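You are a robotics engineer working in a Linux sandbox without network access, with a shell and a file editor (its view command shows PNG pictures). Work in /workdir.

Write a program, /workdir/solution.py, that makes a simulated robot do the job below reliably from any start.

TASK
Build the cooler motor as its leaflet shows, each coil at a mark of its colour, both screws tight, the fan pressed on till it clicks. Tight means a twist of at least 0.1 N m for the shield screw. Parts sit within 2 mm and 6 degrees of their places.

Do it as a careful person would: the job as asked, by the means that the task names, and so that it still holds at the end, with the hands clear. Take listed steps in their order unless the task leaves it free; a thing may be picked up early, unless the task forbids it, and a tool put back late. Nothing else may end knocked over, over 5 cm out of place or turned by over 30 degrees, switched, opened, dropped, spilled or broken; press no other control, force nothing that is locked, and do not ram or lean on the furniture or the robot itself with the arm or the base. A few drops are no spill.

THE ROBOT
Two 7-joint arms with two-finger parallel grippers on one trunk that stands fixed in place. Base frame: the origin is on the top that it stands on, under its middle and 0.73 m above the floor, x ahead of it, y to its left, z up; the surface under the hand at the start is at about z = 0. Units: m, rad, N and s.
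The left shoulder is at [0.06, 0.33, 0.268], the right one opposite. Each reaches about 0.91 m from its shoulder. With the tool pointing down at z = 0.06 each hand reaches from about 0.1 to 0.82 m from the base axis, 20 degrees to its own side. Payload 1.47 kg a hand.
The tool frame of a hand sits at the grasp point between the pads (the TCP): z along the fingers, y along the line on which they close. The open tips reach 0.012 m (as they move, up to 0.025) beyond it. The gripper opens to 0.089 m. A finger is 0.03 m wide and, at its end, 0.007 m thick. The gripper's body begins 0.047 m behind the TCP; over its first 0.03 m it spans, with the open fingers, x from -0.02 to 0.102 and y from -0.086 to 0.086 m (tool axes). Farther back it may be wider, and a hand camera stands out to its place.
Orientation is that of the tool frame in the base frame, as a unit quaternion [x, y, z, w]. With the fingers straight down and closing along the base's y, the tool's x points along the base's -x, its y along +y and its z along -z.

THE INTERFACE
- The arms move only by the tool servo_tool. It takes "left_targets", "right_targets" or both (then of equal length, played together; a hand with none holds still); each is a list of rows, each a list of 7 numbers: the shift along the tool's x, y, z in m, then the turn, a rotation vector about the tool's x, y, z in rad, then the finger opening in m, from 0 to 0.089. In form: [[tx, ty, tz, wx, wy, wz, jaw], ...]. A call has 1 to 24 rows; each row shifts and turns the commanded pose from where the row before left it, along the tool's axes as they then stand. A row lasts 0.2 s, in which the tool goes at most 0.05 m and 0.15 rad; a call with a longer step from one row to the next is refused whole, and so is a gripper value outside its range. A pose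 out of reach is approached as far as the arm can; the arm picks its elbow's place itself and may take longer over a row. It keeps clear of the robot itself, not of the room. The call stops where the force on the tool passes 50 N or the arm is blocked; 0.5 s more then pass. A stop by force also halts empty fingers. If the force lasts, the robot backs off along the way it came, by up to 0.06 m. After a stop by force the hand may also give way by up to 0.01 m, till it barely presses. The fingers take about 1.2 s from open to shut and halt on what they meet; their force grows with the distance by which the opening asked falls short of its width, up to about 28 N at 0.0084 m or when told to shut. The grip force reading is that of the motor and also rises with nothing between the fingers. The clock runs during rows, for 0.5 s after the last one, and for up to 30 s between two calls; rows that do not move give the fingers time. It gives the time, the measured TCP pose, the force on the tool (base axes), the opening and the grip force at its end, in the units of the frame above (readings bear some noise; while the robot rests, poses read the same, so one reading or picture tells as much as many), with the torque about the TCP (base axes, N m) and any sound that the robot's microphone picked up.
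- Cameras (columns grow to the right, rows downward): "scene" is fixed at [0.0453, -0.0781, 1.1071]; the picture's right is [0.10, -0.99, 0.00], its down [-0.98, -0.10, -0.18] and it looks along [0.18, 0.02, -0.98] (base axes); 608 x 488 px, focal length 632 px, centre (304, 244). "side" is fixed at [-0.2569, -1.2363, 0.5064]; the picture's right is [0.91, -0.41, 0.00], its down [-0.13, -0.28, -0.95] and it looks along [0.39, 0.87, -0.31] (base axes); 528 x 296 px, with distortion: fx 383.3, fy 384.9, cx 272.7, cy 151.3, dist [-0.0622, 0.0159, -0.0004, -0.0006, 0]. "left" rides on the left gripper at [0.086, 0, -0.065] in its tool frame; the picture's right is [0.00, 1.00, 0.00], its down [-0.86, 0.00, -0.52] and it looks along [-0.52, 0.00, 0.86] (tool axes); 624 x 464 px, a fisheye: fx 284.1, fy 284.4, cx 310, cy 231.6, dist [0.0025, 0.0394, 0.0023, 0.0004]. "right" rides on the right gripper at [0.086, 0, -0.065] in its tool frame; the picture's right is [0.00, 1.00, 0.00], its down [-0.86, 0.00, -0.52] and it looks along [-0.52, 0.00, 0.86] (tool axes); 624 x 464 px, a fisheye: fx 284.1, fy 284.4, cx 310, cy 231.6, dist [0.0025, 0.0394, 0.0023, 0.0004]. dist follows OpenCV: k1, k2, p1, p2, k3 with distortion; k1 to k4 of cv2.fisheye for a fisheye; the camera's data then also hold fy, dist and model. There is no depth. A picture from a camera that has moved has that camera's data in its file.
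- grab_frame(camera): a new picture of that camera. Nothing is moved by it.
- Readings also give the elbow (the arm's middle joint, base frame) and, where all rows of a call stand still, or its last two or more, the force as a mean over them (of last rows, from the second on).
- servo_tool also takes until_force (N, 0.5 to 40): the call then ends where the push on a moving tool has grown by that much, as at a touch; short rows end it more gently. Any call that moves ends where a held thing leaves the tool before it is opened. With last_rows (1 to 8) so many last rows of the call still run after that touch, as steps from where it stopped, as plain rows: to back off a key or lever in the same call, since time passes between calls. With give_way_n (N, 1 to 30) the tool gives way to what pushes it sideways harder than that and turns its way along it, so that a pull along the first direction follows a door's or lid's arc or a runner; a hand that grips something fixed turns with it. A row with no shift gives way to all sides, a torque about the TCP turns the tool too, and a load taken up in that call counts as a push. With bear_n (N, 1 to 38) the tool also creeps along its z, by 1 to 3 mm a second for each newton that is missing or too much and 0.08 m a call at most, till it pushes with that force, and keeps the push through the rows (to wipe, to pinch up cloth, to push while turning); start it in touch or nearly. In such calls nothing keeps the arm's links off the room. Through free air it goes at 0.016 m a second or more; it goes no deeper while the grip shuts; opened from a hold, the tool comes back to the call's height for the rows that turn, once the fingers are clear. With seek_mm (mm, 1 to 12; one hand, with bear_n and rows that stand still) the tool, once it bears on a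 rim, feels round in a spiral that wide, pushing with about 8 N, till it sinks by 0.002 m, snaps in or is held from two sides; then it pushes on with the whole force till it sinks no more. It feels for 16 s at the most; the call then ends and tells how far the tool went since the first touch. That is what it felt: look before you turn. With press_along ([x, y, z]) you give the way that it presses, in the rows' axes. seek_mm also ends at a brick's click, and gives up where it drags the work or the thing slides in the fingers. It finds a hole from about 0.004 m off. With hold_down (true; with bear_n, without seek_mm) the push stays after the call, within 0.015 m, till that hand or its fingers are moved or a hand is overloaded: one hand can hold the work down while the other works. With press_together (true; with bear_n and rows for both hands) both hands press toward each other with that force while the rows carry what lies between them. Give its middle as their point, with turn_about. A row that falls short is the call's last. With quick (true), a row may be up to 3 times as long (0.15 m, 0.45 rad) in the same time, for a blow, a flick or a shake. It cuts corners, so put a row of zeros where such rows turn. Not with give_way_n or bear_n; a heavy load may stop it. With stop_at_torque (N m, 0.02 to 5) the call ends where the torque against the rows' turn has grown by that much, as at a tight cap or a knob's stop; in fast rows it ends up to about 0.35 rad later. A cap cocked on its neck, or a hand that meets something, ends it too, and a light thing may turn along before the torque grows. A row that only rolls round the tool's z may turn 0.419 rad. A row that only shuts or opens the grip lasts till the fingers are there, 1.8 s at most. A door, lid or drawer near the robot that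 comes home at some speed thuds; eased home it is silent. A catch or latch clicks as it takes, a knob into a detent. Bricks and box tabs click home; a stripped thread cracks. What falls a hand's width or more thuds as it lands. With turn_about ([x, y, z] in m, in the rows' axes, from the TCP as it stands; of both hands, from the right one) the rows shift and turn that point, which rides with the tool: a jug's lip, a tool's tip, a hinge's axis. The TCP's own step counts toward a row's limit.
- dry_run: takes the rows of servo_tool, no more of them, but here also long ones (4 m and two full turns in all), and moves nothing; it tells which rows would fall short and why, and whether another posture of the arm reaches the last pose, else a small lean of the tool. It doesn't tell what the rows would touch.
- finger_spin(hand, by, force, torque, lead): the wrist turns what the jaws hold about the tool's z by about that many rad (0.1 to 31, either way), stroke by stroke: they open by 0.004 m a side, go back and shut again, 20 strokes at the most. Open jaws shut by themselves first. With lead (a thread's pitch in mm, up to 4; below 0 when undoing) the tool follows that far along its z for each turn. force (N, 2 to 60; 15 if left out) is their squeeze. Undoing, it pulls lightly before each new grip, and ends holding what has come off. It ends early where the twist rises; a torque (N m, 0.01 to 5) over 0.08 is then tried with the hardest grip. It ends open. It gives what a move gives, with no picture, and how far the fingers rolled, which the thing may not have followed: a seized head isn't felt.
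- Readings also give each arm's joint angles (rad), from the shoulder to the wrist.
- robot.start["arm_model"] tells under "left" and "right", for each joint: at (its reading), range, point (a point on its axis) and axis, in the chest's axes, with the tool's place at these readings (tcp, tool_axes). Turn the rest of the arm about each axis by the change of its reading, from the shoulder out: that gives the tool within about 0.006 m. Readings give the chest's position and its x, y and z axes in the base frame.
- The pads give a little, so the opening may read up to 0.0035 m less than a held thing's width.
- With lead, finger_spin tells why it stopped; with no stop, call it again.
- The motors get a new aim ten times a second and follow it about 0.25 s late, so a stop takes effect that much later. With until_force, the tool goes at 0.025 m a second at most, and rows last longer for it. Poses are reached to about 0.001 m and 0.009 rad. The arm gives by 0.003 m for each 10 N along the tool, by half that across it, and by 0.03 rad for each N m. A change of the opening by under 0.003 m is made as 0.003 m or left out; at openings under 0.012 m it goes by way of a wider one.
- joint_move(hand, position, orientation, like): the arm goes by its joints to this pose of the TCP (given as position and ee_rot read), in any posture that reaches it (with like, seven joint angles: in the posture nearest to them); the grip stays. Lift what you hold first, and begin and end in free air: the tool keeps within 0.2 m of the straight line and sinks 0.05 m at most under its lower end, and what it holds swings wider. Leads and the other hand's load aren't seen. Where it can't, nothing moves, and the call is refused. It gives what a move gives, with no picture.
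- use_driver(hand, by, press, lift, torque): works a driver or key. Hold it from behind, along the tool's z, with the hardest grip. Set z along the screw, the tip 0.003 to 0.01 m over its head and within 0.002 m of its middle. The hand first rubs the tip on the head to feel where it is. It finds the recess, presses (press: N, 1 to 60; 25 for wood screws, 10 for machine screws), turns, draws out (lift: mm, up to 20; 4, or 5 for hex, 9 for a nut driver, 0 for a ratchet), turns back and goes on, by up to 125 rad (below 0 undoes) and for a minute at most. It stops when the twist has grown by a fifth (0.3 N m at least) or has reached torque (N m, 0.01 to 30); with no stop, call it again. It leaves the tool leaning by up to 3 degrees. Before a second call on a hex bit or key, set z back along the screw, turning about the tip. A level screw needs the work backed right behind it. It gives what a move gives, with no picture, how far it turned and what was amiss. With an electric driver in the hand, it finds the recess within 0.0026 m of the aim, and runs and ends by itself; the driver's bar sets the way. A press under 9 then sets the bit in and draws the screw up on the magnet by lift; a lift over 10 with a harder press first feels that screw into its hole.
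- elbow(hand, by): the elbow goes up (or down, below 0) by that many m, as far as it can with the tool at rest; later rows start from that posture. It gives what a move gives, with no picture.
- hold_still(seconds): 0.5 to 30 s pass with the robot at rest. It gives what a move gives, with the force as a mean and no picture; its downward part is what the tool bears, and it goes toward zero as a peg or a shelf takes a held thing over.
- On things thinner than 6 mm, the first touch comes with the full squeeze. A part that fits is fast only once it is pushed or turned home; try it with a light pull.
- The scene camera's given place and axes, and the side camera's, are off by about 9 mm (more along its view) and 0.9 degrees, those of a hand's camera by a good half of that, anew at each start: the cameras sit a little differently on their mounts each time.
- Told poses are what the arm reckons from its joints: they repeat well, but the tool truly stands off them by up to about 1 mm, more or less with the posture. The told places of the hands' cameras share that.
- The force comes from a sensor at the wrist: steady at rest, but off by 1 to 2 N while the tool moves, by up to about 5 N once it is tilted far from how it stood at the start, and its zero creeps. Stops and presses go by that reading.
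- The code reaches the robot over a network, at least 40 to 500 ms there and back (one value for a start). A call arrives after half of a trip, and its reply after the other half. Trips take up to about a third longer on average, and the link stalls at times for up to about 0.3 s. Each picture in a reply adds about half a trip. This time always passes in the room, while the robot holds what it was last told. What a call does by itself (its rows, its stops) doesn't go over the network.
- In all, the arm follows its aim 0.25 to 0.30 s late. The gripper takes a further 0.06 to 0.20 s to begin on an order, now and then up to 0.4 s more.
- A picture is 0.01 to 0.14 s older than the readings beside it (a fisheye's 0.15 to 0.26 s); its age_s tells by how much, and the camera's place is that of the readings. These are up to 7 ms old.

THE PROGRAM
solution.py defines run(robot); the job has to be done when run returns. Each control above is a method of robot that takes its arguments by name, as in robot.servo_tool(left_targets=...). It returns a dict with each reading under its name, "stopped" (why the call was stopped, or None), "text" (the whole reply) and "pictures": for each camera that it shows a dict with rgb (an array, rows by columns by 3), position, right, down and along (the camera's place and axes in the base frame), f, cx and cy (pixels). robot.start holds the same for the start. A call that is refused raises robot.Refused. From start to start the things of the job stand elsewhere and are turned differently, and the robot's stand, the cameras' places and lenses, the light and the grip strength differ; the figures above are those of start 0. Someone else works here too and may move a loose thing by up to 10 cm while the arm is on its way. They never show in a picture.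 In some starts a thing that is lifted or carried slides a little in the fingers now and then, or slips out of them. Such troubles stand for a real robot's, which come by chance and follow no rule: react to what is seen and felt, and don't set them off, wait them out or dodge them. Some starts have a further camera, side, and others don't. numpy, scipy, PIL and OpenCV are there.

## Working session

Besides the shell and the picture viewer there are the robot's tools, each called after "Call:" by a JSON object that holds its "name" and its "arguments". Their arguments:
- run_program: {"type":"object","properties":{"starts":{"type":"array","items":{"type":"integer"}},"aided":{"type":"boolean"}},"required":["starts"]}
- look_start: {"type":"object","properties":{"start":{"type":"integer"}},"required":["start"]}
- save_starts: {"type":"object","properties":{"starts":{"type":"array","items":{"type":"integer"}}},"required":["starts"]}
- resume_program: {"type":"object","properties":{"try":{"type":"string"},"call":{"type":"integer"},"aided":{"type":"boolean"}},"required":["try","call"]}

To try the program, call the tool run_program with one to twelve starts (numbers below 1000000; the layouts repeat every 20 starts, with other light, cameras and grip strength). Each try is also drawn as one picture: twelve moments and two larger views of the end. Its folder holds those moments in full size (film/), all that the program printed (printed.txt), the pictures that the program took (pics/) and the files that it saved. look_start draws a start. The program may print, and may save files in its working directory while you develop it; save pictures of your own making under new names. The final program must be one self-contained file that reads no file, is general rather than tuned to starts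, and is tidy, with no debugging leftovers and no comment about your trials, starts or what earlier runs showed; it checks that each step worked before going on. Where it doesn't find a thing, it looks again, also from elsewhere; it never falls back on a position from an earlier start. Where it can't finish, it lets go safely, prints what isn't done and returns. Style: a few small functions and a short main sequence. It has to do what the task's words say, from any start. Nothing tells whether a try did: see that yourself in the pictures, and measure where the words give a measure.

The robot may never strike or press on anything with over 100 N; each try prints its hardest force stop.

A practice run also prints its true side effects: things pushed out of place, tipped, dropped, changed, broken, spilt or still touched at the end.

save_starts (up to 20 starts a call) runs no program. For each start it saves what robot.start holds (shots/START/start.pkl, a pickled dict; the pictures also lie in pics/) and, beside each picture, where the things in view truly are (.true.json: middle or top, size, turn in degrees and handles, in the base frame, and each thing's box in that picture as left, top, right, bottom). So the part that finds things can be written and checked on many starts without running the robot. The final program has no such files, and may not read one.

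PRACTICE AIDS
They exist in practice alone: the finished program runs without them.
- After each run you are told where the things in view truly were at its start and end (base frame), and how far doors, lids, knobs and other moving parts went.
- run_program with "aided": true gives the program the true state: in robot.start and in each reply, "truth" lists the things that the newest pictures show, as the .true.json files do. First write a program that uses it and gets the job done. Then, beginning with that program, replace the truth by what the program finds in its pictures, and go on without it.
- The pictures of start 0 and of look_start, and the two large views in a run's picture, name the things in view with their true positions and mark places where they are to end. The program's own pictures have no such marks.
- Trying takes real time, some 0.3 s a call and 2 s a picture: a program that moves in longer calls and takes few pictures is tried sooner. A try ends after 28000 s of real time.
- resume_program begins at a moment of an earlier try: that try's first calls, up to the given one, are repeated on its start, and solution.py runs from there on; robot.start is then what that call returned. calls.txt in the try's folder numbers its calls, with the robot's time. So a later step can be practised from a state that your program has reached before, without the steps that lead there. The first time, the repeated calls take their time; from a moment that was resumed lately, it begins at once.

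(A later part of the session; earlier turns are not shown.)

Call:
{"name": "run_program", "arguments": {"starts": [124,127,135,122,123,125,126,129,132,134,137,136], "aided": false}}

```text
start 124: the program ran to its end; ended at 2068 s after 981 calls; force stops 1, the hardest at 50 N; side effects: none; picture: runs/044_start124/film.png
truly, at the start (base frame, m): blued spring washer middle [0.24, -0.222, 0.015], turned -90.0 degrees; sealed motor bearing middle [0.24, -0.277, 0.018], turned -90.0 degrees; red pole coil middle [0.184, 0.149, 0.02], turned 35.0 degrees; yellow pole coil middle [0.18, -0.007, 0.02], turned 28.0 degrees; red pole coil middle [0.258, 0.142, 0.02], turned 37.0 degrees; yellow pole coil middle [0.313, 0.093, 0.02], turned 9.0 degrees; red pole coil middle [0.112, 0.139, 0.02], turned 4.0 degrees; yellow pole coil middle [0.316, 0.195, 0.02], turned 23.0 degrees; red pole coil middle [0.177, 0.206, 0.02], turned 23.0 degrees; yellow pole coil middle [0.328, 0.267, 0.02], turned 90.0 degrees; cage rotor middle [0.479, -0.094, 0.042], turned 29.0 degrees; brass rotor spacer middle [0.278, -0.465, 0.005], turned 87.0 degrees; sealed motor bearing middle [0.24, -0.333, 0.018], turned -90.0 degrees; upper motor shield middle [0.435, 0.125, 0.013], turned -10.0 degrees; black water slinger middle [0.233, -0.036, 0.003], turned 25.0 degrees; shield screw middle [0.379, -0.253, 0.004], turned -72.0 degrees
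truly, at the end (base frame, m): blued spring washer middle [0.354, -0.04, 0.005], turned 151.0 degrees; sealed motor bearing middle [0.354, -0.04, 0.057], turned -66.0 degrees; red pole coil middle [0.319, -0.039, 0.03], turned -177.0 degrees; yellow pole coil middle [0.379, -0.065, 0.03], turned -46.0 degrees; red pole coil middle [0.354, -0.005, 0.03], turned 91.0 degrees; yellow pole coil middle [0.379, -0.015, 0.03], turned 45.0 degrees; yellow pole coil middle [0.329, -0.015, 0.03], turned 134.0 degrees; red pole coil middle [0.354, -0.075, 0.03], turned -92.0 degrees; yellow pole coil middle [0.329, -0.065, 0.03], turned -136.0 degrees; cage rotor middle [0.354, -0.04, 0.049], turned 1.0 degrees; sealed motor bearing middle [0.354, -0.04, 0.01], turned -46.0 degrees; upper motor shield middle [0.354, -0.04, 0.055], turned -90.0 degrees; black water slinger middle [0.354, -0.04, 0.071], turned 59.0 degrees; shield screw middle [0.353, -0.106, 0.042], turned -137.0 degrees; cream cooling fan middle [0.354, -0.04, 0.087], turned -119.0 degrees; scrap tray middle [0.285, 0.69, 0.013], turned -90.0 degrees
The motor is built.

start 127: the program ran to its end; ended at 2728 s after 1183 calls; force stops 0; side effects: none; picture: runs/044_start127/film.png
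truly, at the start (base frame, m): blued spring washer middle [0.24, -0.172, 0.015], turned -90.0 degrees; sealed motor bearing middle [0.24, -0.227, 0.018], turned -90.0 degrees; red pole coil middle [0.265, 0.163, 0.02], turned 106.0 degrees; yellow pole coil middle [0.221, 0.115, 0.02], turned 79.0 degrees; red pole coil middle [0.142, 0.247, 0.02], turned -167.0 degrees; yellow pole coil middle [0.298, 0.216, 0.02], turned -20.0 degrees; red pole coil middle [0.221, 0.255, 0.02], turned 50.0 degrees; yellow pole coil middle [0.331, 0.307, 0.02], turned 112.0 degrees; red pole coil middle [0.18, 0.328, 0.02], turned 40.0 degrees; yellow pole coil middle [0.345, 0.415, 0.02], turned 157.0 degrees; cage rotor middle [0.236, -0.065, 0.042], turned 137.0 degrees; brass rotor spacer middle [0.299, -0.281, 0.005], turned 107.0 degrees; sealed motor bearing middle [0.24, -0.283, 0.018], turned -90.0 degrees; upper motor shield middle [0.435, 0.175, 0.013], turned -10.0 degrees; black water slinger middle [0.167, -0.055, 0.003], turned -138.0 degrees; shield screw middle [0.607, -0.325, 0.004], turned -2.0 degrees
truly, at the end (base frame, m): blued spring washer middle [0.355, 0.01, 0.005], turned 151.0 degrees; sealed motor bearing middle [0.355, 0.009, 0.057], turned -165.0 degrees; red pole coil middle [0.319, 0.011, 0.03], turned -180.0 degrees; yellow pole coil middle [0.33, 0.036, 0.03], turned 136.0 degrees; red pole coil middle [0.391, 0.01, 0.03], turned -1.0 degrees; yellow pole coil middle [0.38, -0.016, 0.03], turned -47.0 degrees; red pole coil middle [0.355, 0.045, 0.03], turned 91.0 degrees; yellow pole coil middle [0.33, -0.015, 0.03], turned -135.0 degrees; red pole coil middle [0.355, -0.026, 0.03], turned -92.0 degrees; yellow pole coil middle [0.38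, 0.035, 0.03], turned 45.0 degrees; cage rotor middle [0.355, 0.009, 0.049], turned 172.0 degrees; sealed motor bearing middle [0.355, 0.009, 0.01], turned -52.0 degrees; upper motor shield middle [0.355, 0.009, 0.055], turned -91.0 degrees; black water slinger middle [0.355, 0.009, 0.071], turned -110.0 degrees; shield screw middle [0.354, -0.056, 0.042], turned -108.0 degrees; cream cooling fan middle [0.355, 0.009, 0.087], turned 121.0 degrees
the fingers did not close on the screw as they should; trying again
the screw had to be drawn out of a corner; trying again
the fingers did not close on the screw as they should; trying again
the driver has slid in the hand or off the screw; trying again
the screw is not tight yet; trying again
the driver has swung between the pads; trying again
the driver has slid in the hand or off the screw; trying again
the driver has slid in the hand or off the screw; trying again
The motor is built.

start 135: the program ran to its end; ended at 2003 s after 872 calls; force stops 0; side effects: none; picture: runs/044_start135/film.png
truly, at the start (base frame, m): blued spring washer middle [0.24, -0.272, 0.015], turned -90.0 degrees; sealed motor bearing middle [0.24, -0.327, 0.018], turned -90.0 degrees; red pole coil middle [0.256, -0.037, 0.02], turned 100.0 degrees; yellow pole coil middle [0.314, 0.018, 0.02], turned 21.0 degrees; red pole coil middle [0.213, 0.048, 0.02], turned 112.0 degrees; yellow pole coil middle [0.224, 0.116, 0.02], turned -109.0 degrees; red pole coil middle [0.079, 0.071, 0.02], turned -164.0 degrees; yellow pole coil middle [0.228, 0.167, 0.02], turned 120.0 degrees; red pole coil middle [0.138, 0.237, 0.02], turned 170.0 degrees; yellow pole coil middle [0.315, 0.139, 0.02], turned -3.0 degrees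; cage rotor middle [0.505, -0.34, 0.042], turned 11.0 degrees; brass rotor spacer middle [0.49, -0.232, 0.005], turned -174.0 degrees; sealed motor bearing middle [0.24, -0.383, 0.018], turned -90.0 degrees; upper motor shield middle [0.435, 0.075, 0.013], turned -10.0 degrees; black water slinger middle [0.576, -0.368, 0.003], turned -88.0 degrees; shield screw middle [0.478, -0.17, 0.004], turned 167.0 degrees
truly, at the end (base frame, m): sealed motor bearing middle [0.356, -0.09, 0.057], turned -56.0 degrees; red pole coil middle [0.321, -0.089, 0.03], turned 180.0 degrees; yellow pole coil middle [0.331, -0.064, 0.03], turned 133.0 degrees; red pole coil middle [0.356, -0.055, 0.03], turned 89.0 degrees; yellow pole coil middle [0.331, -0.115, 0.03], turned -137.0 degrees; red pole coil middle [0.356, -0.125, 0.03], turned -91.0 degrees; yellow pole coil middle [0.381, -0.065, 0.03], turned 45.0 degrees; red pole coil middle [0.391, -0.091, 0.03], turned 0.0 degrees; yellow pole coil middle [0.381, -0.116, 0.03], turned -44.0 degrees; cage rotor middle [0.356, -0.09, 0.049], turned 60.0 degrees; upper motor shield middle [0.356, -0.09, 0.055], turned -91.0 degrees; black water slinger middle [0.356, -0.09, 0.071], turned 22.0 degrees; shield screw middle [0.355, -0.156, 0.042], turned -114.0 degrees; cream cooling fan middle [0.356, -0.09, 0.087], turned -62.0 degrees; scrap tray middle [0.285, 0.64, 0.013], turned -90.0 degrees; red cross screwdriver middle [0.366, -0.43, 0.015], turned 104.0 degrees
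The motor is built.

start 122: the program ran to its end; ended at 2926 s after 1159 calls; force stops 1, the hardest at 50 N; side effects: none; picture: runs/044_start122/film.png
truly, at the start (base frame, m): blued spring washer middle [0.24, -0.172, 0.015], turned -90.0 degrees; sealed motor bearing middle [0.24, -0.227, 0.018], turned -90.0 degrees; red pole coil middle [0.095, 0.012, 0.02], turned -175.0 degrees; yellow pole coil middle [0.315, 0.139, 0.02], turned 35.0 degrees; red pole coil middle [0.201, 0.061, 0.02], turned 92.0 degrees; yellow pole coil middle [0.251, 0.21, 0.02], turned 17.0 degrees; red pole coil middle [0.135, 0.133, 0.02], turned 54.0 degrees; yellow pole coil middle [0.255, 0.146, 0.02], turned -119.0 degrees; red pole coil middle [0.204, 0.364, 0.02], turned -127.0 degrees; yellow pole coil middle [0.393, 0.289, 0.02], turned -18.0 degrees; cage rotor middle [0.168, -0.107, 0.042], turned -63.0 degrees; brass rotor spacer middle [0.227, 0.01, 0.005], turned 99.0 degrees; sealed motor bearing middle [0.24, -0.283, 0.018], turned -90.0 degrees; upper motor shield middle [0.435, 0.175, 0.013], turned -10.0 degrees; black water slinger middle [0.466, -0.048, 0.003], turned -112.0 degrees; shield screw middle [0.498, -0.203, 0.004], turned 91.0 degrees
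truly, at the end (base frame, m): sealed motor bearing middle [0.355, 0.009, 0.057], turned -161.0 degrees; yellow pole coil middle [0.38, -0.016, 0.03], turned -43.0 degrees; red pole coil middle [0.32, 0.01, 0.03], turned -179.0 degrees; yellow pole coil middle [0.33, 0.035, 0.03], turned 135.0 degrees; red pole coil middle [0.355, 0.045, 0.03], turned 90.0 degrees; yellow pole coil middle [0.38, 0.035, 0.03], turned 44.0 degrees; red pole coil middle [0.355, -0.026, 0.03], turned -91.0 degrees; yellow pole coil middle [0.331, -0.015, 0.03], turned -136.0 degrees; cage rotor middle [0.355, 0.009, 0.049], turned -122.0 degrees; brass rotor spacer middle [0.356, 0.009, 0.049], turned 135.0 degrees; sealed motor bearing middle [0.355, 0.009, 0.01], turned -62.0 degrees; upper motor shield middle [0.355, 0.009, 0.055], turned -91.0 degrees; black water slinger middle [0.356, 0.009, 0.071], turned -133.0 degrees; shield screw middle [0.355, -0.056, 0.042], turned -81.0 degrees; cream cooling fan middle [0.355, 0.009, 0.087], turned -118.0 degrees
the red coil slipped out; trying again
the red coil is not where it was; trying again
the red coil slipped out; trying again
the yellow coil slipped out; trying again
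the shield lies otherwise than it seemed; trying again
the shield lies otherwise than it seemed; trying again
the screw is not tight yet; trying again
the driver slipped out; trying again
the driver slipped out; trying again
The motor is built.

start 123: the program ran to its end; ended at 4203 s after 1497 calls; force stops 0; side effects: none; picture: runs/044_start123/film.png
truly, at the start (base frame, m): blued spring washer middle [0.19, -0.122, 0.015], turned -90.0 degrees; sealed motor bearing middle [0.19, -0.177, 0.018], turned -90.0 degrees; red pole coil middle [0.088, 0.084, 0.02], turned -121.0 degrees; yellow pole coil middle [0.216, 0.12, 0.02], turned 21.0 degrees; red pole coil middle [0.137, 0.233, 0.02], turned 73.0 degrees; yellow pole coil middle [0.241, 0.186, 0.02], turned 11.0 degrees; red pole coil middle [0.234, 0.249, 0.02], turned 37.0 degrees; yellow pole coil middle [0.337, 0.377, 0.02], turned -42.0 degrees; red pole coil middle [0.159, 0.482, 0.02], turned 109.0 degrees; yellow pole coil middle [0.338, 0.48, 0.02], turned -16.0 degrees; cage rotor middle [0.185, 0.028, 0.042], turned -71.0 degrees; brass rotor spacer middle [0.095, -0.035, 0.005], turned -166.0 degrees; sealed motor bearing middle [0.19, -0.233, 0.018], turned -90.0 degrees; upper motor shield middle [0.356, 0.228, 0.013], turned 93.0 degrees; black water slinger middle [0.093, -0.103, 0.003], turned 15.0 degrees; shield screw middle [0.352, -0.121, 0.004], turned -46.0 degrees
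truly, at the end (base frame, m): 
the bearing slipped out; trying again
the yellow coil slipped out; trying again
the yellow coil has to be taken another way; trying again
the yellow coil had to be drawn out of a corner; trying again
the yellow coil had to be drawn out of a corner; trying again
the yellow coil had to be drawn out of a corner; trying again
the yellow coil is not where it was; trying again
the yellow coil is not where it was; trying again
no yellow coil is to be seen; trying again
no yellow coil is to be seen; trying again
no yellow coil is to be seen; trying again
no yellow coil is to be seen; trying again
no yellow coil is to be seen; trying again
no yellow coil is to be seen; trying again
no yellow coil is to be seen; trying again
no yellow coil is to be seen; trying again
no yellow coil is to be seen; trying again
no yellow coil is to be seen; trying again
no yellow coil is to be seen
Not done: yellow coil, rotor, spacer, bearing, shield, screw, screw, tightening the screws, slinger, fan

start 125: the program ran to its end; ended at 2730 s after 1190 calls; force stops 0; side effects: none; picture: runs/044_start125/film.png
truly, at the start (base frame, m): blued spring washer middle [0.24, -0.272, 0.015], turned -90.0 degrees; sealed motor bearing middle [0.24, -0.327, 0.018], turned -90.0 degrees; red pole coil middle [0.193, -0.042, 0.02], turned 144.0 degrees; yellow pole coil middle [0.208, 0.027, 0.02], turned 1.0 degrees; red pole coil middle [0.124, 0.042, 0.02], turned 85.0 degrees; yellow pole coil middle [0.293, 0.123, 0.02], turned -5.0 degrees; red pole coil middle [0.173, 0.129, 0.02], turned 72.0 degrees; yellow pole coil middle [0.357, 0.221, 0.02], turned 56.0 degrees; red pole coil middle [0.205, 0.29, 0.02], turned -133.0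 degrees; yellow pole coil middle [0.297, 0.253, 0.02], turned -162.0 degrees; cage rotor middle [0.484, -0.213, 0.042], turned -71.0 degrees; brass rotor spacer middle [0.139, -0.109, 0.005], turned 88.0 degrees; sealed motor bearing middle [0.24, -0.383, 0.018], turned -90.0 degrees; upper motor shield middle [0.435, 0.075, 0.013], turned -10.0 degrees; black water slinger middle [0.104, -0.256, 0.003], turned -31.0 degrees; shield screw middle [0.408, -0.282, 0.004], turned 33.0 degrees
truly, at the end (base frame, m): blued spring washer middle [0.355, -0.094, 0.005], turned -158.0 degrees; red pole coil middle [0.319, -0.091, 0.03], turned 176.0 degrees; yellow pole coil middle [0.327, -0.116, 0.03], turned -140.0 degrees; red pole coil middle [0.39, -0.097, 0.03], turned -5.0 degrees; yellow pole coil middle [0.377, -0.121, 0.03], turned -50.0 degrees; red pole coil middle [0.357, -0.058, 0.03], turned 84.0 degrees; red pole coil middle [0.351, -0.129, 0.03], turned -95.0 degrees; yellow pole coil middle [0.381, -0.071, 0.03], turned 40.0 degrees; cage rotor middle [0.354, -0.094, 0.049], turned -76.0 degrees; upper motor shield middle [0.354, -0.095, 0.055], turned -95.0 degrees; black water slinger middle [0.354, -0.095, 0.071], turned -95.0 degrees; shield screw middle [0.348, -0.16, 0.042], turned -92.0 degrees; shield screw middle [0.36, -0.028, 0.042], turned 64.0 degrees; cream cooling fan middle [0.354, -0.094, 0.087], turned -2.0 degrees; scrap tray middle [0.285, 0.64, 0.013], turned -90.0 degrees; red cross screwdriver middle [0.376, -0.43, 0.015], turned 82.0 degrees
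the red coil is not where it was; trying again
the bearing slipped out; trying again
something is in the way of the bearing; trying again
the screw is not tight yet; trying again
the screw is not tight yet; trying again
the driver has swung between the pads; trying again
the driver has slid in the hand or off the screw; trying again
the screw is not tight yet; trying again
The motor is built.

start 126: the program ran to its end; ended at 2590 s after 1203 calls; force stops 1, the hardest at 50 N; side effects: none; picture: runs/044_start126/film.png
truly, at the start (base frame, m): blued spring washer middle [0.24, -0.372, 0.015], turned -90.0 degrees; sealed motor bearing middle [0.24, -0.427, 0.018], turned -90.0 degrees; red pole coil middle [0.132, -0.168, 0.02], turned -70.0 degrees; yellow pole coil middle [0.254, -0.029, 0.02], turned 9.0 degrees; red pole coil middle [0.234, -0.079, 0.02], turned -146.0 degrees; yellow pole coil middle [0.307, 0.001, 0.02], turned -22.0 degrees; red pole coil middle [0.181, 0.035, 0.02], turned 62.0 degrees; yellow pole coil middle [0.266, 0.101, 0.02], turned 11.0 degrees; red pole coil middle [0.099, 0.172, 0.02], turned 137.0 degrees; yellow pole coil middle [0.206, 0.13, 0.02], turned -177.0 degrees; cage rotor middle [0.172, -0.254, 0.042], turned 137.0 degrees; brass rotor spacer middle [0.118, -0.408, 0.005], turned -148.0 degrees; sealed motor bearing middle [0.24, -0.483, 0.018], turned -90.0 degrees; upper motor shield middle [0.434, -0.03, 0.013], turned -11.0 degrees; black water slinger middle [0.096, -0.561, 0.003], turned -145.0 degrees; shield screw middle [0.405, -0.457, 0.004], turned 30.0 degrees
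truly, at the end (base frame, m): sealed motor bearing middle [0.356, -0.189, 0.057], turned -41.0 degrees; red pole coil middle [0.356, -0.224, 0.03], turned -91.0 degrees; yellow pole coil middle [0.381, -0.214, 0.03], turned -44.0 degrees; red pole coil middle [0.32, -0.19, 0.03], turned 177.0 degrees; yellow pole coil middle [0.381, -0.164, 0.03], turned 46.0 degrees; red pole coil middle [0.355, -0.154, 0.03], turned 90.0 degrees; yellow pole coil middle [0.33, -0.165, 0.03], turned 135.0 degrees; red pole coil middle [0.391, -0.189, 0.03], turned 2.0 degrees; yellow pole coil middle [0.331, -0.214, 0.03], turned -133.0 degrees; cage rotor middle [0.356, -0.189, 0.049], turned 102.0 degrees; sealed motor bearing middle [0.356, -0.189, 0.01], turned 29.0 degrees; upper motor shield middle [0.356, -0.19, 0.055], turned -90.0 degrees; shield screw middle [0.356, -0.255, 0.042], turned -42.0 degrees; shield screw middle [0.355, -0.123, 0.042], turned 71.0 degrees; cream cooling fan middle [0.356, -0.189, 0.087], turned 1.0 degrees; red cross screwdriver middle [0.318, -0.448, 0.012], turned 85.0 degrees
the red coil slipped out; trying again
the red coil slipped out; trying again
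the screw slipped out; trying again
the screw is not tight yet; trying again
the driver slipped out; trying again
the screw is not tight yet; trying again
the screw is not tight yet; trying again
The motor is built.

start 129: the program ran to its end; ended at 4411 s after 1609 calls; force stops 14, the hardest at 82 N; side effects: none; picture: runs/044_start129/film.png
truly, at the start (base frame, m): blued spring washer middle [0.19, -0.122, 0.015], turned -90.0 degrees; sealed motor bearing middle [0.19, -0.177, 0.018], turned -90.0 degrees; red pole coil middle [0.168, 0.091, 0.02], turned 9.0 degrees; yellow pole coil middle [0.264, 0.19, 0.02], turned -86.0 degrees; red pole coil middle [0.139, 0.204, 0.02], turned -20.0 degrees; yellow pole coil middle [0.194, 0.219, 0.02], turned 12.0 degrees; red pole coil middle [0.153, 0.361, 0.02], turned 45.0 degrees; yellow pole coil middle [0.256, 0.304, 0.02], turned -24.0 degrees; red pole coil middle [0.271, 0.499, 0.02], turned 38.0 degrees; yellow pole coil middle [0.229, 0.372, 0.02], turned -48.0 degrees; cage rotor middle [0.057, -0.192, 0.042], turned 101.0 degrees; brass rotor spacer middle [0.083, 0.067, 0.005], turned 82.0 degrees; sealed motor bearing middle [0.19, -0.233, 0.018], turned -90.0 degrees; upper motor shield middle [0.385, 0.225, 0.013], turned -10.0 degrees; black water slinger middle [0.243, -0.07, 0.003], turned 142.0 degrees; shield screw middle [0.414, -0.337, 0.004], turned -16.0 degrees
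truly, at the end (base frame, m): blued spring washer middle [0.262, 0.116, 0.006], turned 60.0 degrees; sealed motor bearing middle [0.19, -0.177, 0.018], turned -90.0 degrees; red pole coil middle [0.227, 0.119, 0.03], turned 176.0 degrees; yellow pole coil middle [0.256, 0.199, 0.02], turned -97.0 degrees; red pole coil middle [0.298, 0.114, 0.03], turned -3.0 degrees; yellow pole coil middle [0.194, 0.219, 0.02], turned 12.0 degrees; red pole coil middle [0.153, 0.361, 0.02], turned 45.0 degrees; yellow pole coil middle [0.256, 0.304, 0.02], turned -24.0 degrees; red pole coil middle [0.26, 0.081, 0.03], turned -93.0 degrees; yellow pole coil middle [0.229, 0.372, 0.02], turned -48.0 degrees; cage rotor middle [0.057, -0.192, 0.042], turned 101.0 degrees; brass rotor spacer middle [0.083, 0.067, 0.005], turned 82.0 degrees; sealed motor bearing middle [0.262, 0.117, 0.011], turned -124.0 degrees; upper motor shield middle [0.385, 0.225, 0.013], turned -10.0 degrees; black water slinger middle [0.243, -0.07, 0.003], turned 142.0 degrees; shield screw middle [0.414, -0.337, 0.004], turned -16.0 degrees
the washer is not where it was; trying again
the red coil is not where it was; trying again
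no red coil is to be seen; trying again
no red coil is to be seen; trying again
no red coil is to be seen; trying again
no red coil is to be seen; trying again
no red coil is to be seen; trying again
no red coil is to be seen; trying again
no red coil is to be seen; trying again
no red coil is to be seen; trying again
no red coil is to be seen; trying again
no red coil is to be seen; trying again
no red coil is to be seen; trying again
no red coil is to be seen; trying again
no red coil is to be seen; trying again
no red coil is to be seen; trying again
no red coil is to be seen; trying again
no red coil is to be seen
Not done: red coil, yellow coil, yellow coil, yellow coil, yellow coil, rotor, spacer, bearing, shield, screw, screw, tightening the screws, slinger, fan

start 132: the program ran to its end; ended at 2280 s after 923 calls; force stops 0; side effects: none; picture: runs/044_start132/film.png
truly, at the start (base frame, m): blued spring washer middle [0.24, -0.272, 0.015], turned -90.0 degrees; sealed motor bearing middle [0.24, -0.327, 0.018], turned -90.0 degrees; red pole coil middle [0.149, 0.048, 0.02], turned 29.0 degrees; yellow pole coil middle [0.223, -0.081, 0.02], turned -26.0 degrees; red pole coil middle [0.256, 0.004, 0.02], turned 137.0 degrees; yellow pole coil middle [0.294, 0.069, 0.02], turned 168.0 degrees; red pole coil middle [0.225, 0.228, 0.02], turned -125.0 degrees; yellow pole coil middle [0.231, 0.066, 0.02], turned 10.0 degrees; red pole coil middle [0.196, 0.292, 0.02], turned -141.0 degrees; yellow pole coil middle [0.291, 0.269, 0.02], turned 125.0 degrees; cage rotor middle [0.408, -0.498, 0.042], turned -171.0 degrees; brass rotor spacer middle [0.381, -0.426, 0.005], turned 144.0 degrees; sealed motor bearing middle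 [0.239, -0.383, 0.018], turned -84.0 degrees; upper motor shield middle [0.41, 0.083, 0.013], turned 3.0 degrees; black water slinger middle [0.139, -0.377, 0.003], turned -101.0 degrees; shield screw middle [0.385, -0.227, 0.004], turned -108.0 degrees
truly, at the end (base frame, m): blued spring washer middle [0.354, -0.099, 0.005], turned -164.0 degrees; sealed motor bearing middle [0.354, -0.099, 0.01], turned -62.0 degrees; red pole coil middle [0.35, -0.134, 0.03], turned -93.0 degrees; yellow pole coil middle [0.377, -0.127, 0.03], turned -49.0 degrees; red pole coil middle [0.358, -0.063, 0.03], turned 85.0 degrees; yellow pole coil middle [0.327, -0.122, 0.03], turned -142.0 degrees; red pole coil middle [0.39, -0.103, 0.03], turned -6.0 degrees; yellow pole coil middle [0.382, -0.076, 0.03], turned 39.0 degrees; red pole coil middle [0.32, -0.095, 0.03], turned 176.0 degrees; yellow pole coil middle [0.332, -0.072, 0.03], turned 129.0 degrees; cage rotor middle [0.354, -0.099, 0.049], turned -101.0 degrees; brass rotor spacer middle [0.354, -0.099, 0.049], turned -171.0 degrees; sealed motor bearing middle [0.354, -0.099, 0.057], turned -35.0 degrees; upper motor shield middle [0.354, -0.099, 0.055], turned -96.0 degrees; black water slinger middle [0.354, -0.099, 0.071], turned -40.0 degrees; shield screw middle [0.348, -0.165, 0.042], turned -125.0 degrees
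the red coil is not where it was; trying again
The motor is built.

start 134: the program ran to its end; ended at 2144 s after 999 calls; force stops 0; side effects: none; picture: runs/044_start134/film.png
truly, at the start (base frame, m): blued spring washer middle [0.19, -0.172, 0.015], turned -90.0 degrees; sealed motor bearing middle [0.19, -0.227, 0.018], turned -90.0 degrees; red pole coil middle [0.168, 0.164, 0.02], turned 103.0 degrees; yellow pole coil middle [0.152, 0.091, 0.02], turned 7.0 degrees; red pole coil middle [0.184, 0.212, 0.02], turned -172.0 degrees; yellow pole coil middle [0.247, 0.131, 0.02], turned -10.0 degrees; red pole coil middle [0.247, 0.177, 0.02], turned -5.0 degrees; yellow pole coil middle [0.202, 0.287, 0.02], turned 10.0 degrees; red pole coil middle [0.245, 0.233, 0.02], turned 79.0 degrees; yellow pole coil middle [0.255, 0.316, 0.02], turned -11.0 degrees; cage rotor middle [0.26, -0.102, 0.042], turned 179.0 degrees; brass rotor spacer middle [0.34, -0.261, 0.005], turned -15.0 degrees; sealed motor bearing middle [0.19, -0.283, 0.018], turned -90.0 degrees; upper motor shield middle [0.385, 0.175, 0.013], turned -10.0 degrees; black water slinger middle [0.411, -0.02, 0.003], turned -157.0 degrees; shield screw middle [0.336, -0.097, 0.004], turned 96.0 degrees
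truly, at the end (base frame, m): blued spring washer middle [0.304, 0.008, 0.005], turned 143.0 degrees; sealed motor bearing middle [0.305, 0.008, 0.01], turned -121.0 degrees; red pole coil middle [0.304, -0.027, 0.03], turned -91.0 degrees; yellow pole coil middle [0.33, 0.033, 0.03], turned 44.0 degrees; red pole coil middle [0.34, 0.008, 0.03], turned -1.0 degrees; yellow pole coil middle [0.329, -0.017, 0.03], turned -46.0 degrees; red pole coil middle [0.269, 0.009, 0.03], turned -178.0 degrees; yellow pole coil middle [0.279, -0.016, 0.03], turned -135.0 degrees; red pole coil middle [0.305, 0.043, 0.03], turned 89.0 degrees; yellow pole coil middle [0.28, 0.034, 0.03], turned 139.0 degrees; cage rotor middle [0.305, 0.008, 0.049], turned -151.0 degrees; sealed motor bearing middle [0.305, 0.008, 0.057], turned -56.0 degrees; upper motor shield middle [0.305, 0.008, 0.055], turned -91.0 degrees; black water slinger middle [0.305, 0.008, 0.071], turned 154.0 degrees; shield screw middle [0.305, 0.074, 0.042], turned 18.0 degrees; shield screw middle [0.303, -0.058, 0.042], turned -115.0 degrees
the yellow coil is not where it was; trying again
the screw is not tight yet; trying again
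the driver has swung between the pads; trying again
The motor is built.

start 137: the program ran to its end; ended at 1953 s after 730 calls; force stops 0; side effects: none; picture: runs/044_start137/film.png
truly, at the start (base frame, m): blued spring washer middle [0.24, -0.172, 0.015], turned -90.0 degrees; sealed motor bearing middle [0.24, -0.227, 0.018], turned -90.0 degrees; red pole coil middle [0.174, 0.061, 0.02], turned -109.0 degrees; yellow pole coil middle [0.275, 0.147, 0.02], turned -1.0 degrees; red pole coil middle [0.186, 0.193, 0.02], turned -51.0 degrees; yellow pole coil middle [0.208, 0.127, 0.02], turned 14.0 degrees; red pole coil middle [0.19, 0.246, 0.02], turned -101.0 degrees; yellow pole coil middle [0.329, 0.281, 0.02], turned -179.0 degrees; red pole coil middle [0.189, 0.358, 0.02], turned -145.0 degrees; yellow pole coil middle [0.305, 0.351, 0.02], turned -38.0 degrees; cage rotor middle [0.245, -0.015, 0.042], turned -103.0 degrees; brass rotor spacer middle [0.469, 0.01, 0.005], turned 48.0 degrees; sealed motor bearing middle [0.24, -0.283, 0.018], turned -90.0 degrees; upper motor shield middle [0.435, 0.175, 0.013], turned -10.0 degrees; black water slinger middle [0.232, 0.047, 0.003], turned 48.0 degrees; shield screw middle [0.481, -0.119, 0.004], turned -45.0 degrees
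truly, at the end (base frame, m): sealed motor bearing middle [0.356, 0.01, 0.011], turned -148.0 degrees; red pole coil middle [0.32, 0.01, 0.03], turned 178.0 degrees; yellow pole coil middle [0.38, -0.016, 0.03], turned -44.0 degrees; red pole coil middle [0.357, 0.04, 0.03], turned 85.0 degrees; yellow pole coil middle [0.33, 0.034, 0.03], turned 129.0 degrees; red pole coil middle [0.355, -0.025, 0.03], turned -90.0 degrees; yellow pole coil middle [0.382, 0.034, 0.03], turned 51.0 degrees; red pole coil middle [0.391, 0.009, 0.03], turned 2.0 degrees; yellow pole coil middle [0.331, -0.015, 0.03], turned -136.0 degrees; cage rotor middle [0.239, -0.027, 0.042], turned 37.0 degrees; brass rotor spacer middle [0.469, 0.01, 0.005], turned 48.0 degrees; sealed motor bearing middle [0.24, -0.283, 0.018], turned -90.0 degrees; upper motor shield middle [0.435, 0.175, 0.013], turned -10.0 degrees; black water slinger middle [0.232, 0.047, 0.003], turned 48.0 degrees; shield screw middle [0.481, -0.119, 0.004], turned -45.0 degrees; shield screw middle [0.444, -0.046, 0.004], turned 69.0 degrees
the rotor would not go in; trying again
the rotor would not go in; trying again
the rotor lies otherwise than it seemed; trying again
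the rotor would not go in; trying again
the rotor would not go in; trying again
the rotor would not go in; trying again
the rotor would not go in; trying again
the rotor would not go in; trying again
the rotor lies otherwise than it seemed; trying again
the rotor would not go in; trying again
the rotor would not go in; trying again
the rotor would not go in; trying again
the rotor lies otherwise than it seemed; trying again
the rotor would not go in; trying again
the rotor lies otherwise than it seemed; trying again
the rotor would not go in
Not done: rotor, spacer, bearing, shield, screw, screw, tightening the screws, slinger, fan

start 136: the program ran to its end; ended at 3156 s after 1796 calls; force stops 0; side effects: cm driver is still touched; picture: runs/044_start136/film.png
truly, at the start (base frame, m): blued spring washer middle [0.24, -0.272, 0.015], turned -90.0 degrees; sealed motor bearing middle [0.24, -0.327, 0.018], turned -90.0 degrees; red pole coil middle [0.171, -0.034, 0.02], turned -93.0 degrees; yellow pole coil middle [0.185, -0.083, 0.02], turned -164.0 degrees; red pole coil middle [0.284, 0.032, 0.02], turned 22.0 degrees; yellow pole coil middle [0.314, 0.114, 0.02], turned -29.0 degrees; red pole coil middle [0.206, 0.102, 0.02], turned -5.0 degrees; yellow pole coil middle [0.208, 0.159, 0.02], turned 6.0 degrees; red pole coil middle [0.183, 0.327, 0.02], turned 11.0 degrees; yellow pole coil middle [0.163, 0.258, 0.02], turned 157.0 degrees; cage rotor middle [0.352, -0.398, 0.022], turned -91.0 degrees; brass rotor spacer middle [0.187, 0.017, 0.005], turned -112.0 degrees; sealed motor bearing middle [0.24, -0.383, 0.018], turned -90.0 degrees; upper motor shield middle [0.433, 0.08, 0.013], turned -11.0 degrees; black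 water slinger middle [0.229, -0.019, 0.003], turned -7.0 degrees; shield screw middle [0.319, -0.244, 0.004], turned -1.0 degrees
truly, at the end (base frame, m): blued spring washer middle [0.352, -0.086, 0.005], turned -110.0 degrees; sealed motor bearing middle [0.352, -0.086, 0.01], turned -30.0 degrees; red pole coil middle [0.355, -0.121, 0.03], turned -84.0 degrees; yellow pole coil middle [0.376, -0.059, 0.03], turned 50.0 degrees; red pole coil middle [0.349, -0.051, 0.03], turned 91.0 degrees; yellow pole coil middle [0.326, -0.063, 0.03], turned 140.0 degrees; red pole coil middle [0.388, -0.083, 0.03], turned 4.0 degrees; yellow pole coil middle [0.379, -0.109, 0.03], turned -42.0 degrees; cage rotor middle [0.353, -0.086, 0.049], turned -47.0 degrees; sealed motor bearing middle [0.353, -0.086, 0.057], turned -29.0 degrees; upper motor shield middle [0.352, -0.086, 0.055], turned -85.0 degrees; black water slinger middle [0.229, -0.019, 0.003], turned -7.0 degrees; shield screw middle [0.347, -0.02, 0.048], turned 96.0 degrees; shield screw middle [0.357, -0.152, 0.042], turned -128.0 degrees; cream cooling fan middle [0.332, 0.267, 0.01], turned -95.0 degrees; red cross screwdriver middle [0.483, -0.091, 0.013], turned -88.0 degrees
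the red coil is not where it was; trying again
the red coil slipped out; trying again
the yellow coil slipped out; trying again
the yellow coil slipped out; trying again
the rotor is not where it was; trying again
the driver has swung between the pads; trying again
the driver has slid in the hand or off the screw; trying again
the screw is not tight yet; trying again
the left hand was held up; trying again
the left hand was held up; trying again
the left hand was held up; trying again
there is no spot for the driver; trying again
there is no spot for the driver; trying again
there is no spot for the driver; trying again
there is no spot for the driver; trying again
there is no spot for the driver; trying again
there is no spot for the driver; trying again
there is no spot for the driver; trying again
there is no spot for the driver; trying again
there is no spot for the driver; trying again
there is no spot for the driver; trying again
there is no spot for the driver; trying again
there is no spot for the driver; trying again
there is no spot for the driver
there is no spot for the driver; trying again
there is no spot for the driver; trying again
there is no spot for the driver; trying again
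there is no spot for the driver; trying again
there is no spot for the driver; trying again
there is no spot for the driver; trying again
there is no spot for the driver; trying again
there is no spot for the driver
there is no spot for the driver
something is in the way of the driver; trying again
something is in the way of the driver; trying again
something is in the way of the driver
Not done: tightening the screws, slinger, fan
```

```bash
cd /workdir; cat t95.py; cat re41.py; ls runs/044_start123 runs/044_start123/film; ls runs/044_start123/pics | wc -l
```

```text
import sys,glob,os,json
run=sys.argv[1]
pics=sorted(glob.glob(f'runs/{run}/pics/*.png'),key=lambda f:int(os.path.basename(f).split('_')[0]))
pics=[p for p in pics if not os.path.basename(p).startswith('000')]
calls=[l.split() for l in open(f'runs/{run}/calls.txt')]
grabs=[c for c in calls if c[3].startswith('grab')]
print(len(pics),len(grabs),len(calls))
a,b=int(sys.argv[2]),int(sys.argv[3])
print(' '.join(f"{g[0]}@{g[1]}={os.path.basename(p)[:-4]}" for g,p in zip(grabs,pics) if a<=int(g[0])<=b))
from dev import *
import os
def pic_list(run):
    ps=sorted(glob.glob(f'/workdir/runs/{run}/pics/*.png'),key=lambda f:int(os.path.basename(f).split('_')[0]))
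    return [p[:-4] for p in ps if not os.path.basename(p).startswith('000')]
def get_pic(p):
    d=json.load(open(p+'.json')); d['rgb']=cv2.imread(p+'.png')[...,::-1].copy(); return d
def get_view(p,off,gap=0.089,links=()):
    pic=get_pic(p); v=View(pic,told_pose(pic)@inverse(MOUNT),gap,off,links); v.name=os.path.basename(p); return v
def start_housing(n):
    B=Bench(Fake(n)); vs=[get_view(p,np.zeros(6)) for p in pic_list(f'041_start{n}')[:8]]
    B.search([HOUSING],vs[:2],B.area); return B.of(HOUSING)[0].at
def calib(run):
    f=f'/workdir/runs/{run}/off.pkl'
    if os.path.exists(f): return pickle.load(open(f,'rb'))
    H=start_housing(int(run.split('start')[1])); ps=pic_list(run)[2:]; offs={}
    marks=[(turn("z",a)@shift(MARK_RADIUS,0,0.0212))[:3,3] for a in turns(45)]
    for side in ('left','right'):
        off=np.zeros(6); vs=[get_view(p,off) for p in ps if p.endswith(side)][:6]; seen=[]
        for v in vs:
            at=best_poses(HOUSING,[H@turn('z',a) for a in range(-12,13,4)],[v],0.03)[0]
            for _ in range(2): at=refine(HOUSING,at,[v],(8,8,10,1,1,4))[0]
            seen.append(v.project(carried(at,marks)))
        def errors(g):
            off[:]=g[:6]; at=nudged(H,np.r_[g[6:8],0,0,0,g[8]])
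            return np.r_[np.ravel([v.project(carried(at,marks)) for v in vs])-np.ravel(seen),30*g[:6]]
        fit=least_squares(errors,np.zeros(9),loss='soft_l1',f_scale=.5,x_scale=.01); print(side,fit.x.round(4),np.median(abs(errors(fit.x))).round(2)); offs[side]=fit.x[:6].copy(); H=offs['H']=nudged(H,np.r_[fit.x[6:8],0,0,0,fit.x[8]])
    pickle.dump(offs,open(f,'wb')); return offs
def yaw(at): return round(float(heading(at[:3,0])),1)
runs/044_start123:
calls.txt
film
film.png
pics
printed.txt
solution.py

runs/044_start123/film:
00_0s.png
01_95s.png
02_196s.png
03_380s.png
04_745s.png
05_1035s.png
06_1432s.png
07_1786s.png
08_2445s.png
09_3359s.png
10_3730s.png
11_4203s.png
1142
```

View /workdir/runs/044_start123/film.png

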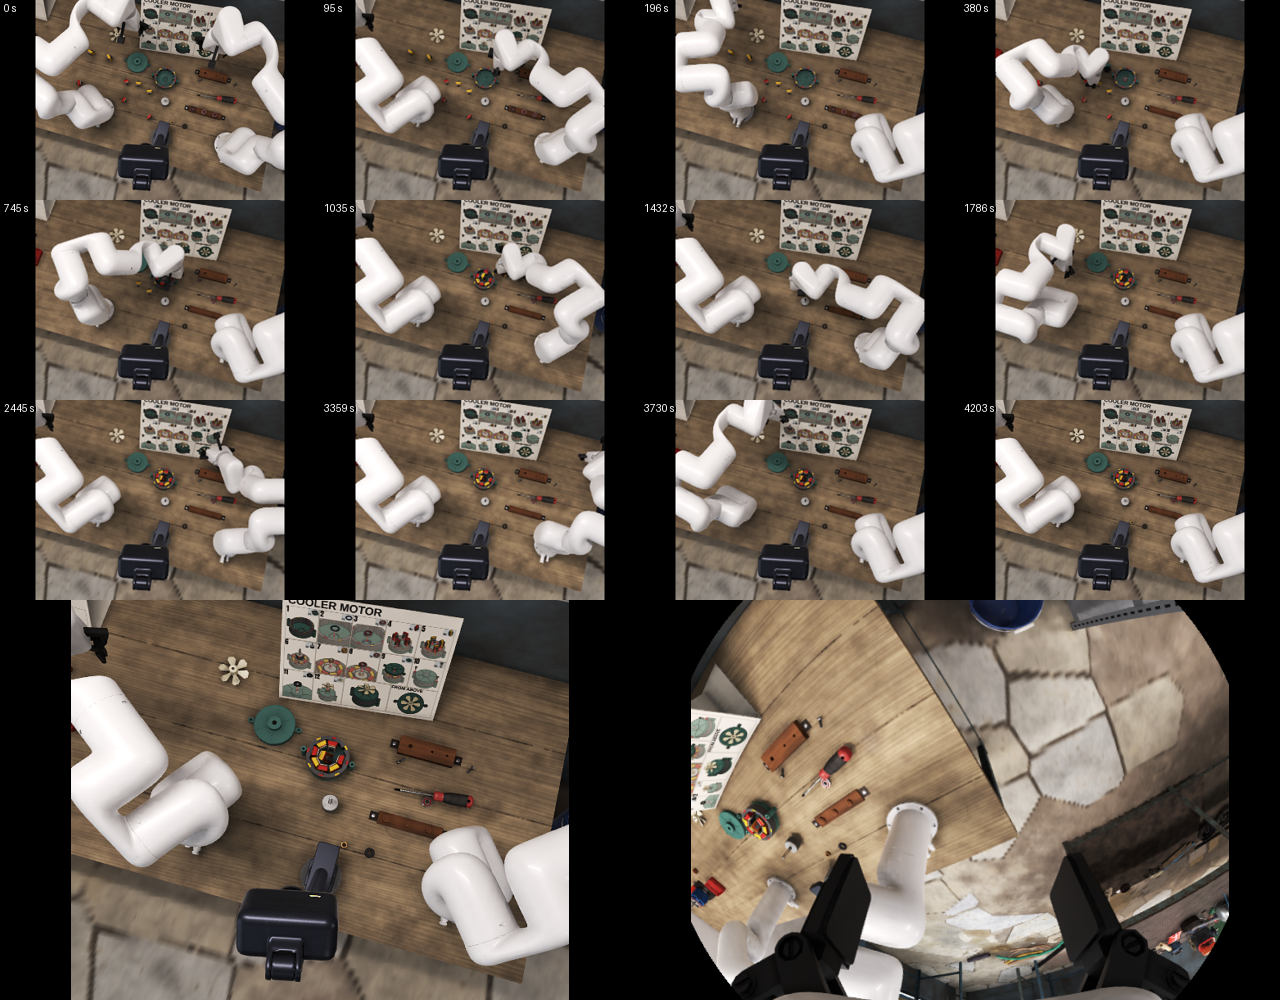

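```bash
cd /workdir && cat runs/044_start123/printed.txt | head -30 | cut -c1-200; sed -n 1,3p runs/044_start123/calls.txt | cut -c1-250; awk '$2>760 && $2<1500' runs/044_start123/calls.txt | cut -c1-110 | head -150
```

```text
the bearing slipped out; trying again
the yellow coil slipped out; trying again
the yellow coil has to be taken another way; trying again
the yellow coil had to be drawn out of a corner; trying again
the yellow coil had to be drawn out of a corner; trying again
the yellow coil had to be drawn out of a corner; trying again
the yellow coil is not where it was; trying again
the yellow coil is not where it was; trying again
no yellow coil is to be seen; trying again
no yellow coil is to be seen; trying again
no yellow coil is to be seen; trying again
no yellow coil is to be seen; trying again
no yellow coil is to be seen; trying again
no yellow coil is to be seen; trying again
no yellow coil is to be seen; trying again
no yellow coil is to be seen; trying again
no yellow coil is to be seen; trying again
no yellow coil is to be seen; trying again
no yellow coil is to be seen
Not done: yellow coil, rotor, spacer, bearing, shield, screw, screw, tightening the screws, slinger, fan
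1 0.2 s grab_frame
2 0.6 s grab_frame
3 19.6 s joint_move
314 763.0 s servo_tool
315 764.9 s servo_tool
316 766.5 s servo_tool
317 767.4 s servo_tool
318 768.3 s servo_tool
319 769.8 s servo_tool
320 771.1 s servo_tool
321 774.6 s servo_tool
322 775.7 s servo_tool
323 777.0 s servo_tool
324 778.6 s servo_tool
325 781.7 s joint_move
326 785.3 s joint_move
327 788.6 s joint_move
328 788.8 s grab_frame
329 791.1 s servo_tool
330 794.3 s servo_tool
331 794.4 s grab_frame
332 797.8 s servo_tool
333 800.1 s servo_tool
334 801.6 s servo_tool
335 803.8 s servo_tool
336 807.3 s joint_move
337 807.4 s grab_frame
338 813.4 s servo_tool
339 817.2 s servo_tool
340 817.4 s grab_frame
341 822.0 s servo_tool
342 823.0 s servo_tool
343 827.5 s servo_tool
344 828.9 s servo_tool
345 849.2 s servo_tool
346 850.3 s servo_tool
347 851.6 s servo_tool
348 852.6 s servo_tool
349 853.5 s servo_tool
350 855.0 s servo_tool
351 856.3 s servo_tool
352 859.9 s servo_tool
353 861.0 s servo_tool
354 862.4 s servo_tool
355 863.8 s servo_tool
356 867.0 s joint_move
357 869.6 s joint_move
358 869.8 s grab_frame
359 872.3 s servo_tool
360 875.4 s servo_tool
361 875.6 s grab_frame
362 878.5 s servo_tool
363 880.8 s servo_tool
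364 882.1 s servo_tool
365 884.0 s servo_tool
366 886.3 s joint_move
367 886.5 s grab_frame
368 890.9 s servo_tool
369 894.6 s servo_tool
370 894.8 s grab_frame
371 899.2 s servo_tool
372 900.2 s servo_tool
373 905.4 s servo_tool
374 906.5 s servo_tool
375 910.1 s servo_tool
376 911.1 s servo_tool
377 912.4 s servo_tool
378 913.4 s servo_tool
379 914.4 s servo_tool
380 915.7 s servo_tool
381 917.0 s servo_tool
382 920.3 s servo_tool
383 921.4 s servo_tool
384 922.7 s servo_tool
385 924.4 s servo_tool
386 926.3 s joint_move
387 926.5 s grab_frame
388 929.0 s servo_tool
389 932.1 s servo_tool
390 932.3 s grab_frame
391 935.6 s servo_tool
392 937.9 s servo_tool
393 939.2 s servo_tool
394 941.1 s servo_tool
395 943.3 s joint_move
396 946.1 s servo_tool
397 951.6 s joint_move
398 951.8 s grab_frame
399 955.2 s joint_move
400 955.4 s grab_frame
401 959.9 s joint_move
402 960.1 s grab_frame
403 967.1 s joint_move
404 967.2 s grab_frame
405 982.2 s servo_tool
406 985.8 s joint_move
407 990.3 s joint_move
408 990.4 s grab_frame
409 992.7 s servo_tool
410 995.8 s servo_tool
411 996.0 s grab_frame
412 999.8 s servo_tool
413 1002.1 s servo_tool
414 1003.4 s servo_tool
415 1005.3 s servo_tool
416 1009.1 s joint_move
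417 1009.3 s grab_frame
418 1011.2 s servo_tool
419 1014.5 s servo_tool
420 1017.3 s servo_tool
421 1018.4 s servo_tool
422 1020.1 s servo_tool
423 1021.3 s servo_tool
424 1022.8 s joint_move
425 1023.0 s grab_frame
426 1026.2 s servo_tool
427 1029.3 s servo_tool
428 1029.5 s grab_frame
429 1032.9 s servo_tool
430 1035.2 s servo_tool
431 1037.1 s servo_tool
432 1039.8 s servo_tool
433 1042.9 s joint_move
434 1043.1 s grab_frame
435 1046.8 s servo_tool
436 1049.9 s servo_tool
437 1050.0 s grab_frame
438 1054.8 s servo_tool
439 1055.8 s servo_tool
440 1057.5 s servo_tool
441 1069.0 s servo_tool
442 1070.4 s servo_tool
443 1077.2 s servo_tool
444 1078.1 s servo_tool
445 1079.5 s servo_tool
446 1080.4 s servo_tool
447 1081.3 s servo_tool
448 1082.6 s servo_tool
449 1083.9 s servo_tool
450 1087.5 s servo_tool
451 1088.6 s servo_tool
452 1089.9 s servo_tool
453 1122.0 s servo_tool
454 1125.5 s joint_move
455 1128.3 s joint_move
456 1128.5 s grab_frame
457 1133.3 s servo_tool
458 1135.8 s servo_tool
459 1136.0 s grab_frame
460 1139.7 s servo_tool
461 1141.4 s servo_tool
462 1147.1 s servo_tool
463 1148.6 s servo_tool
```

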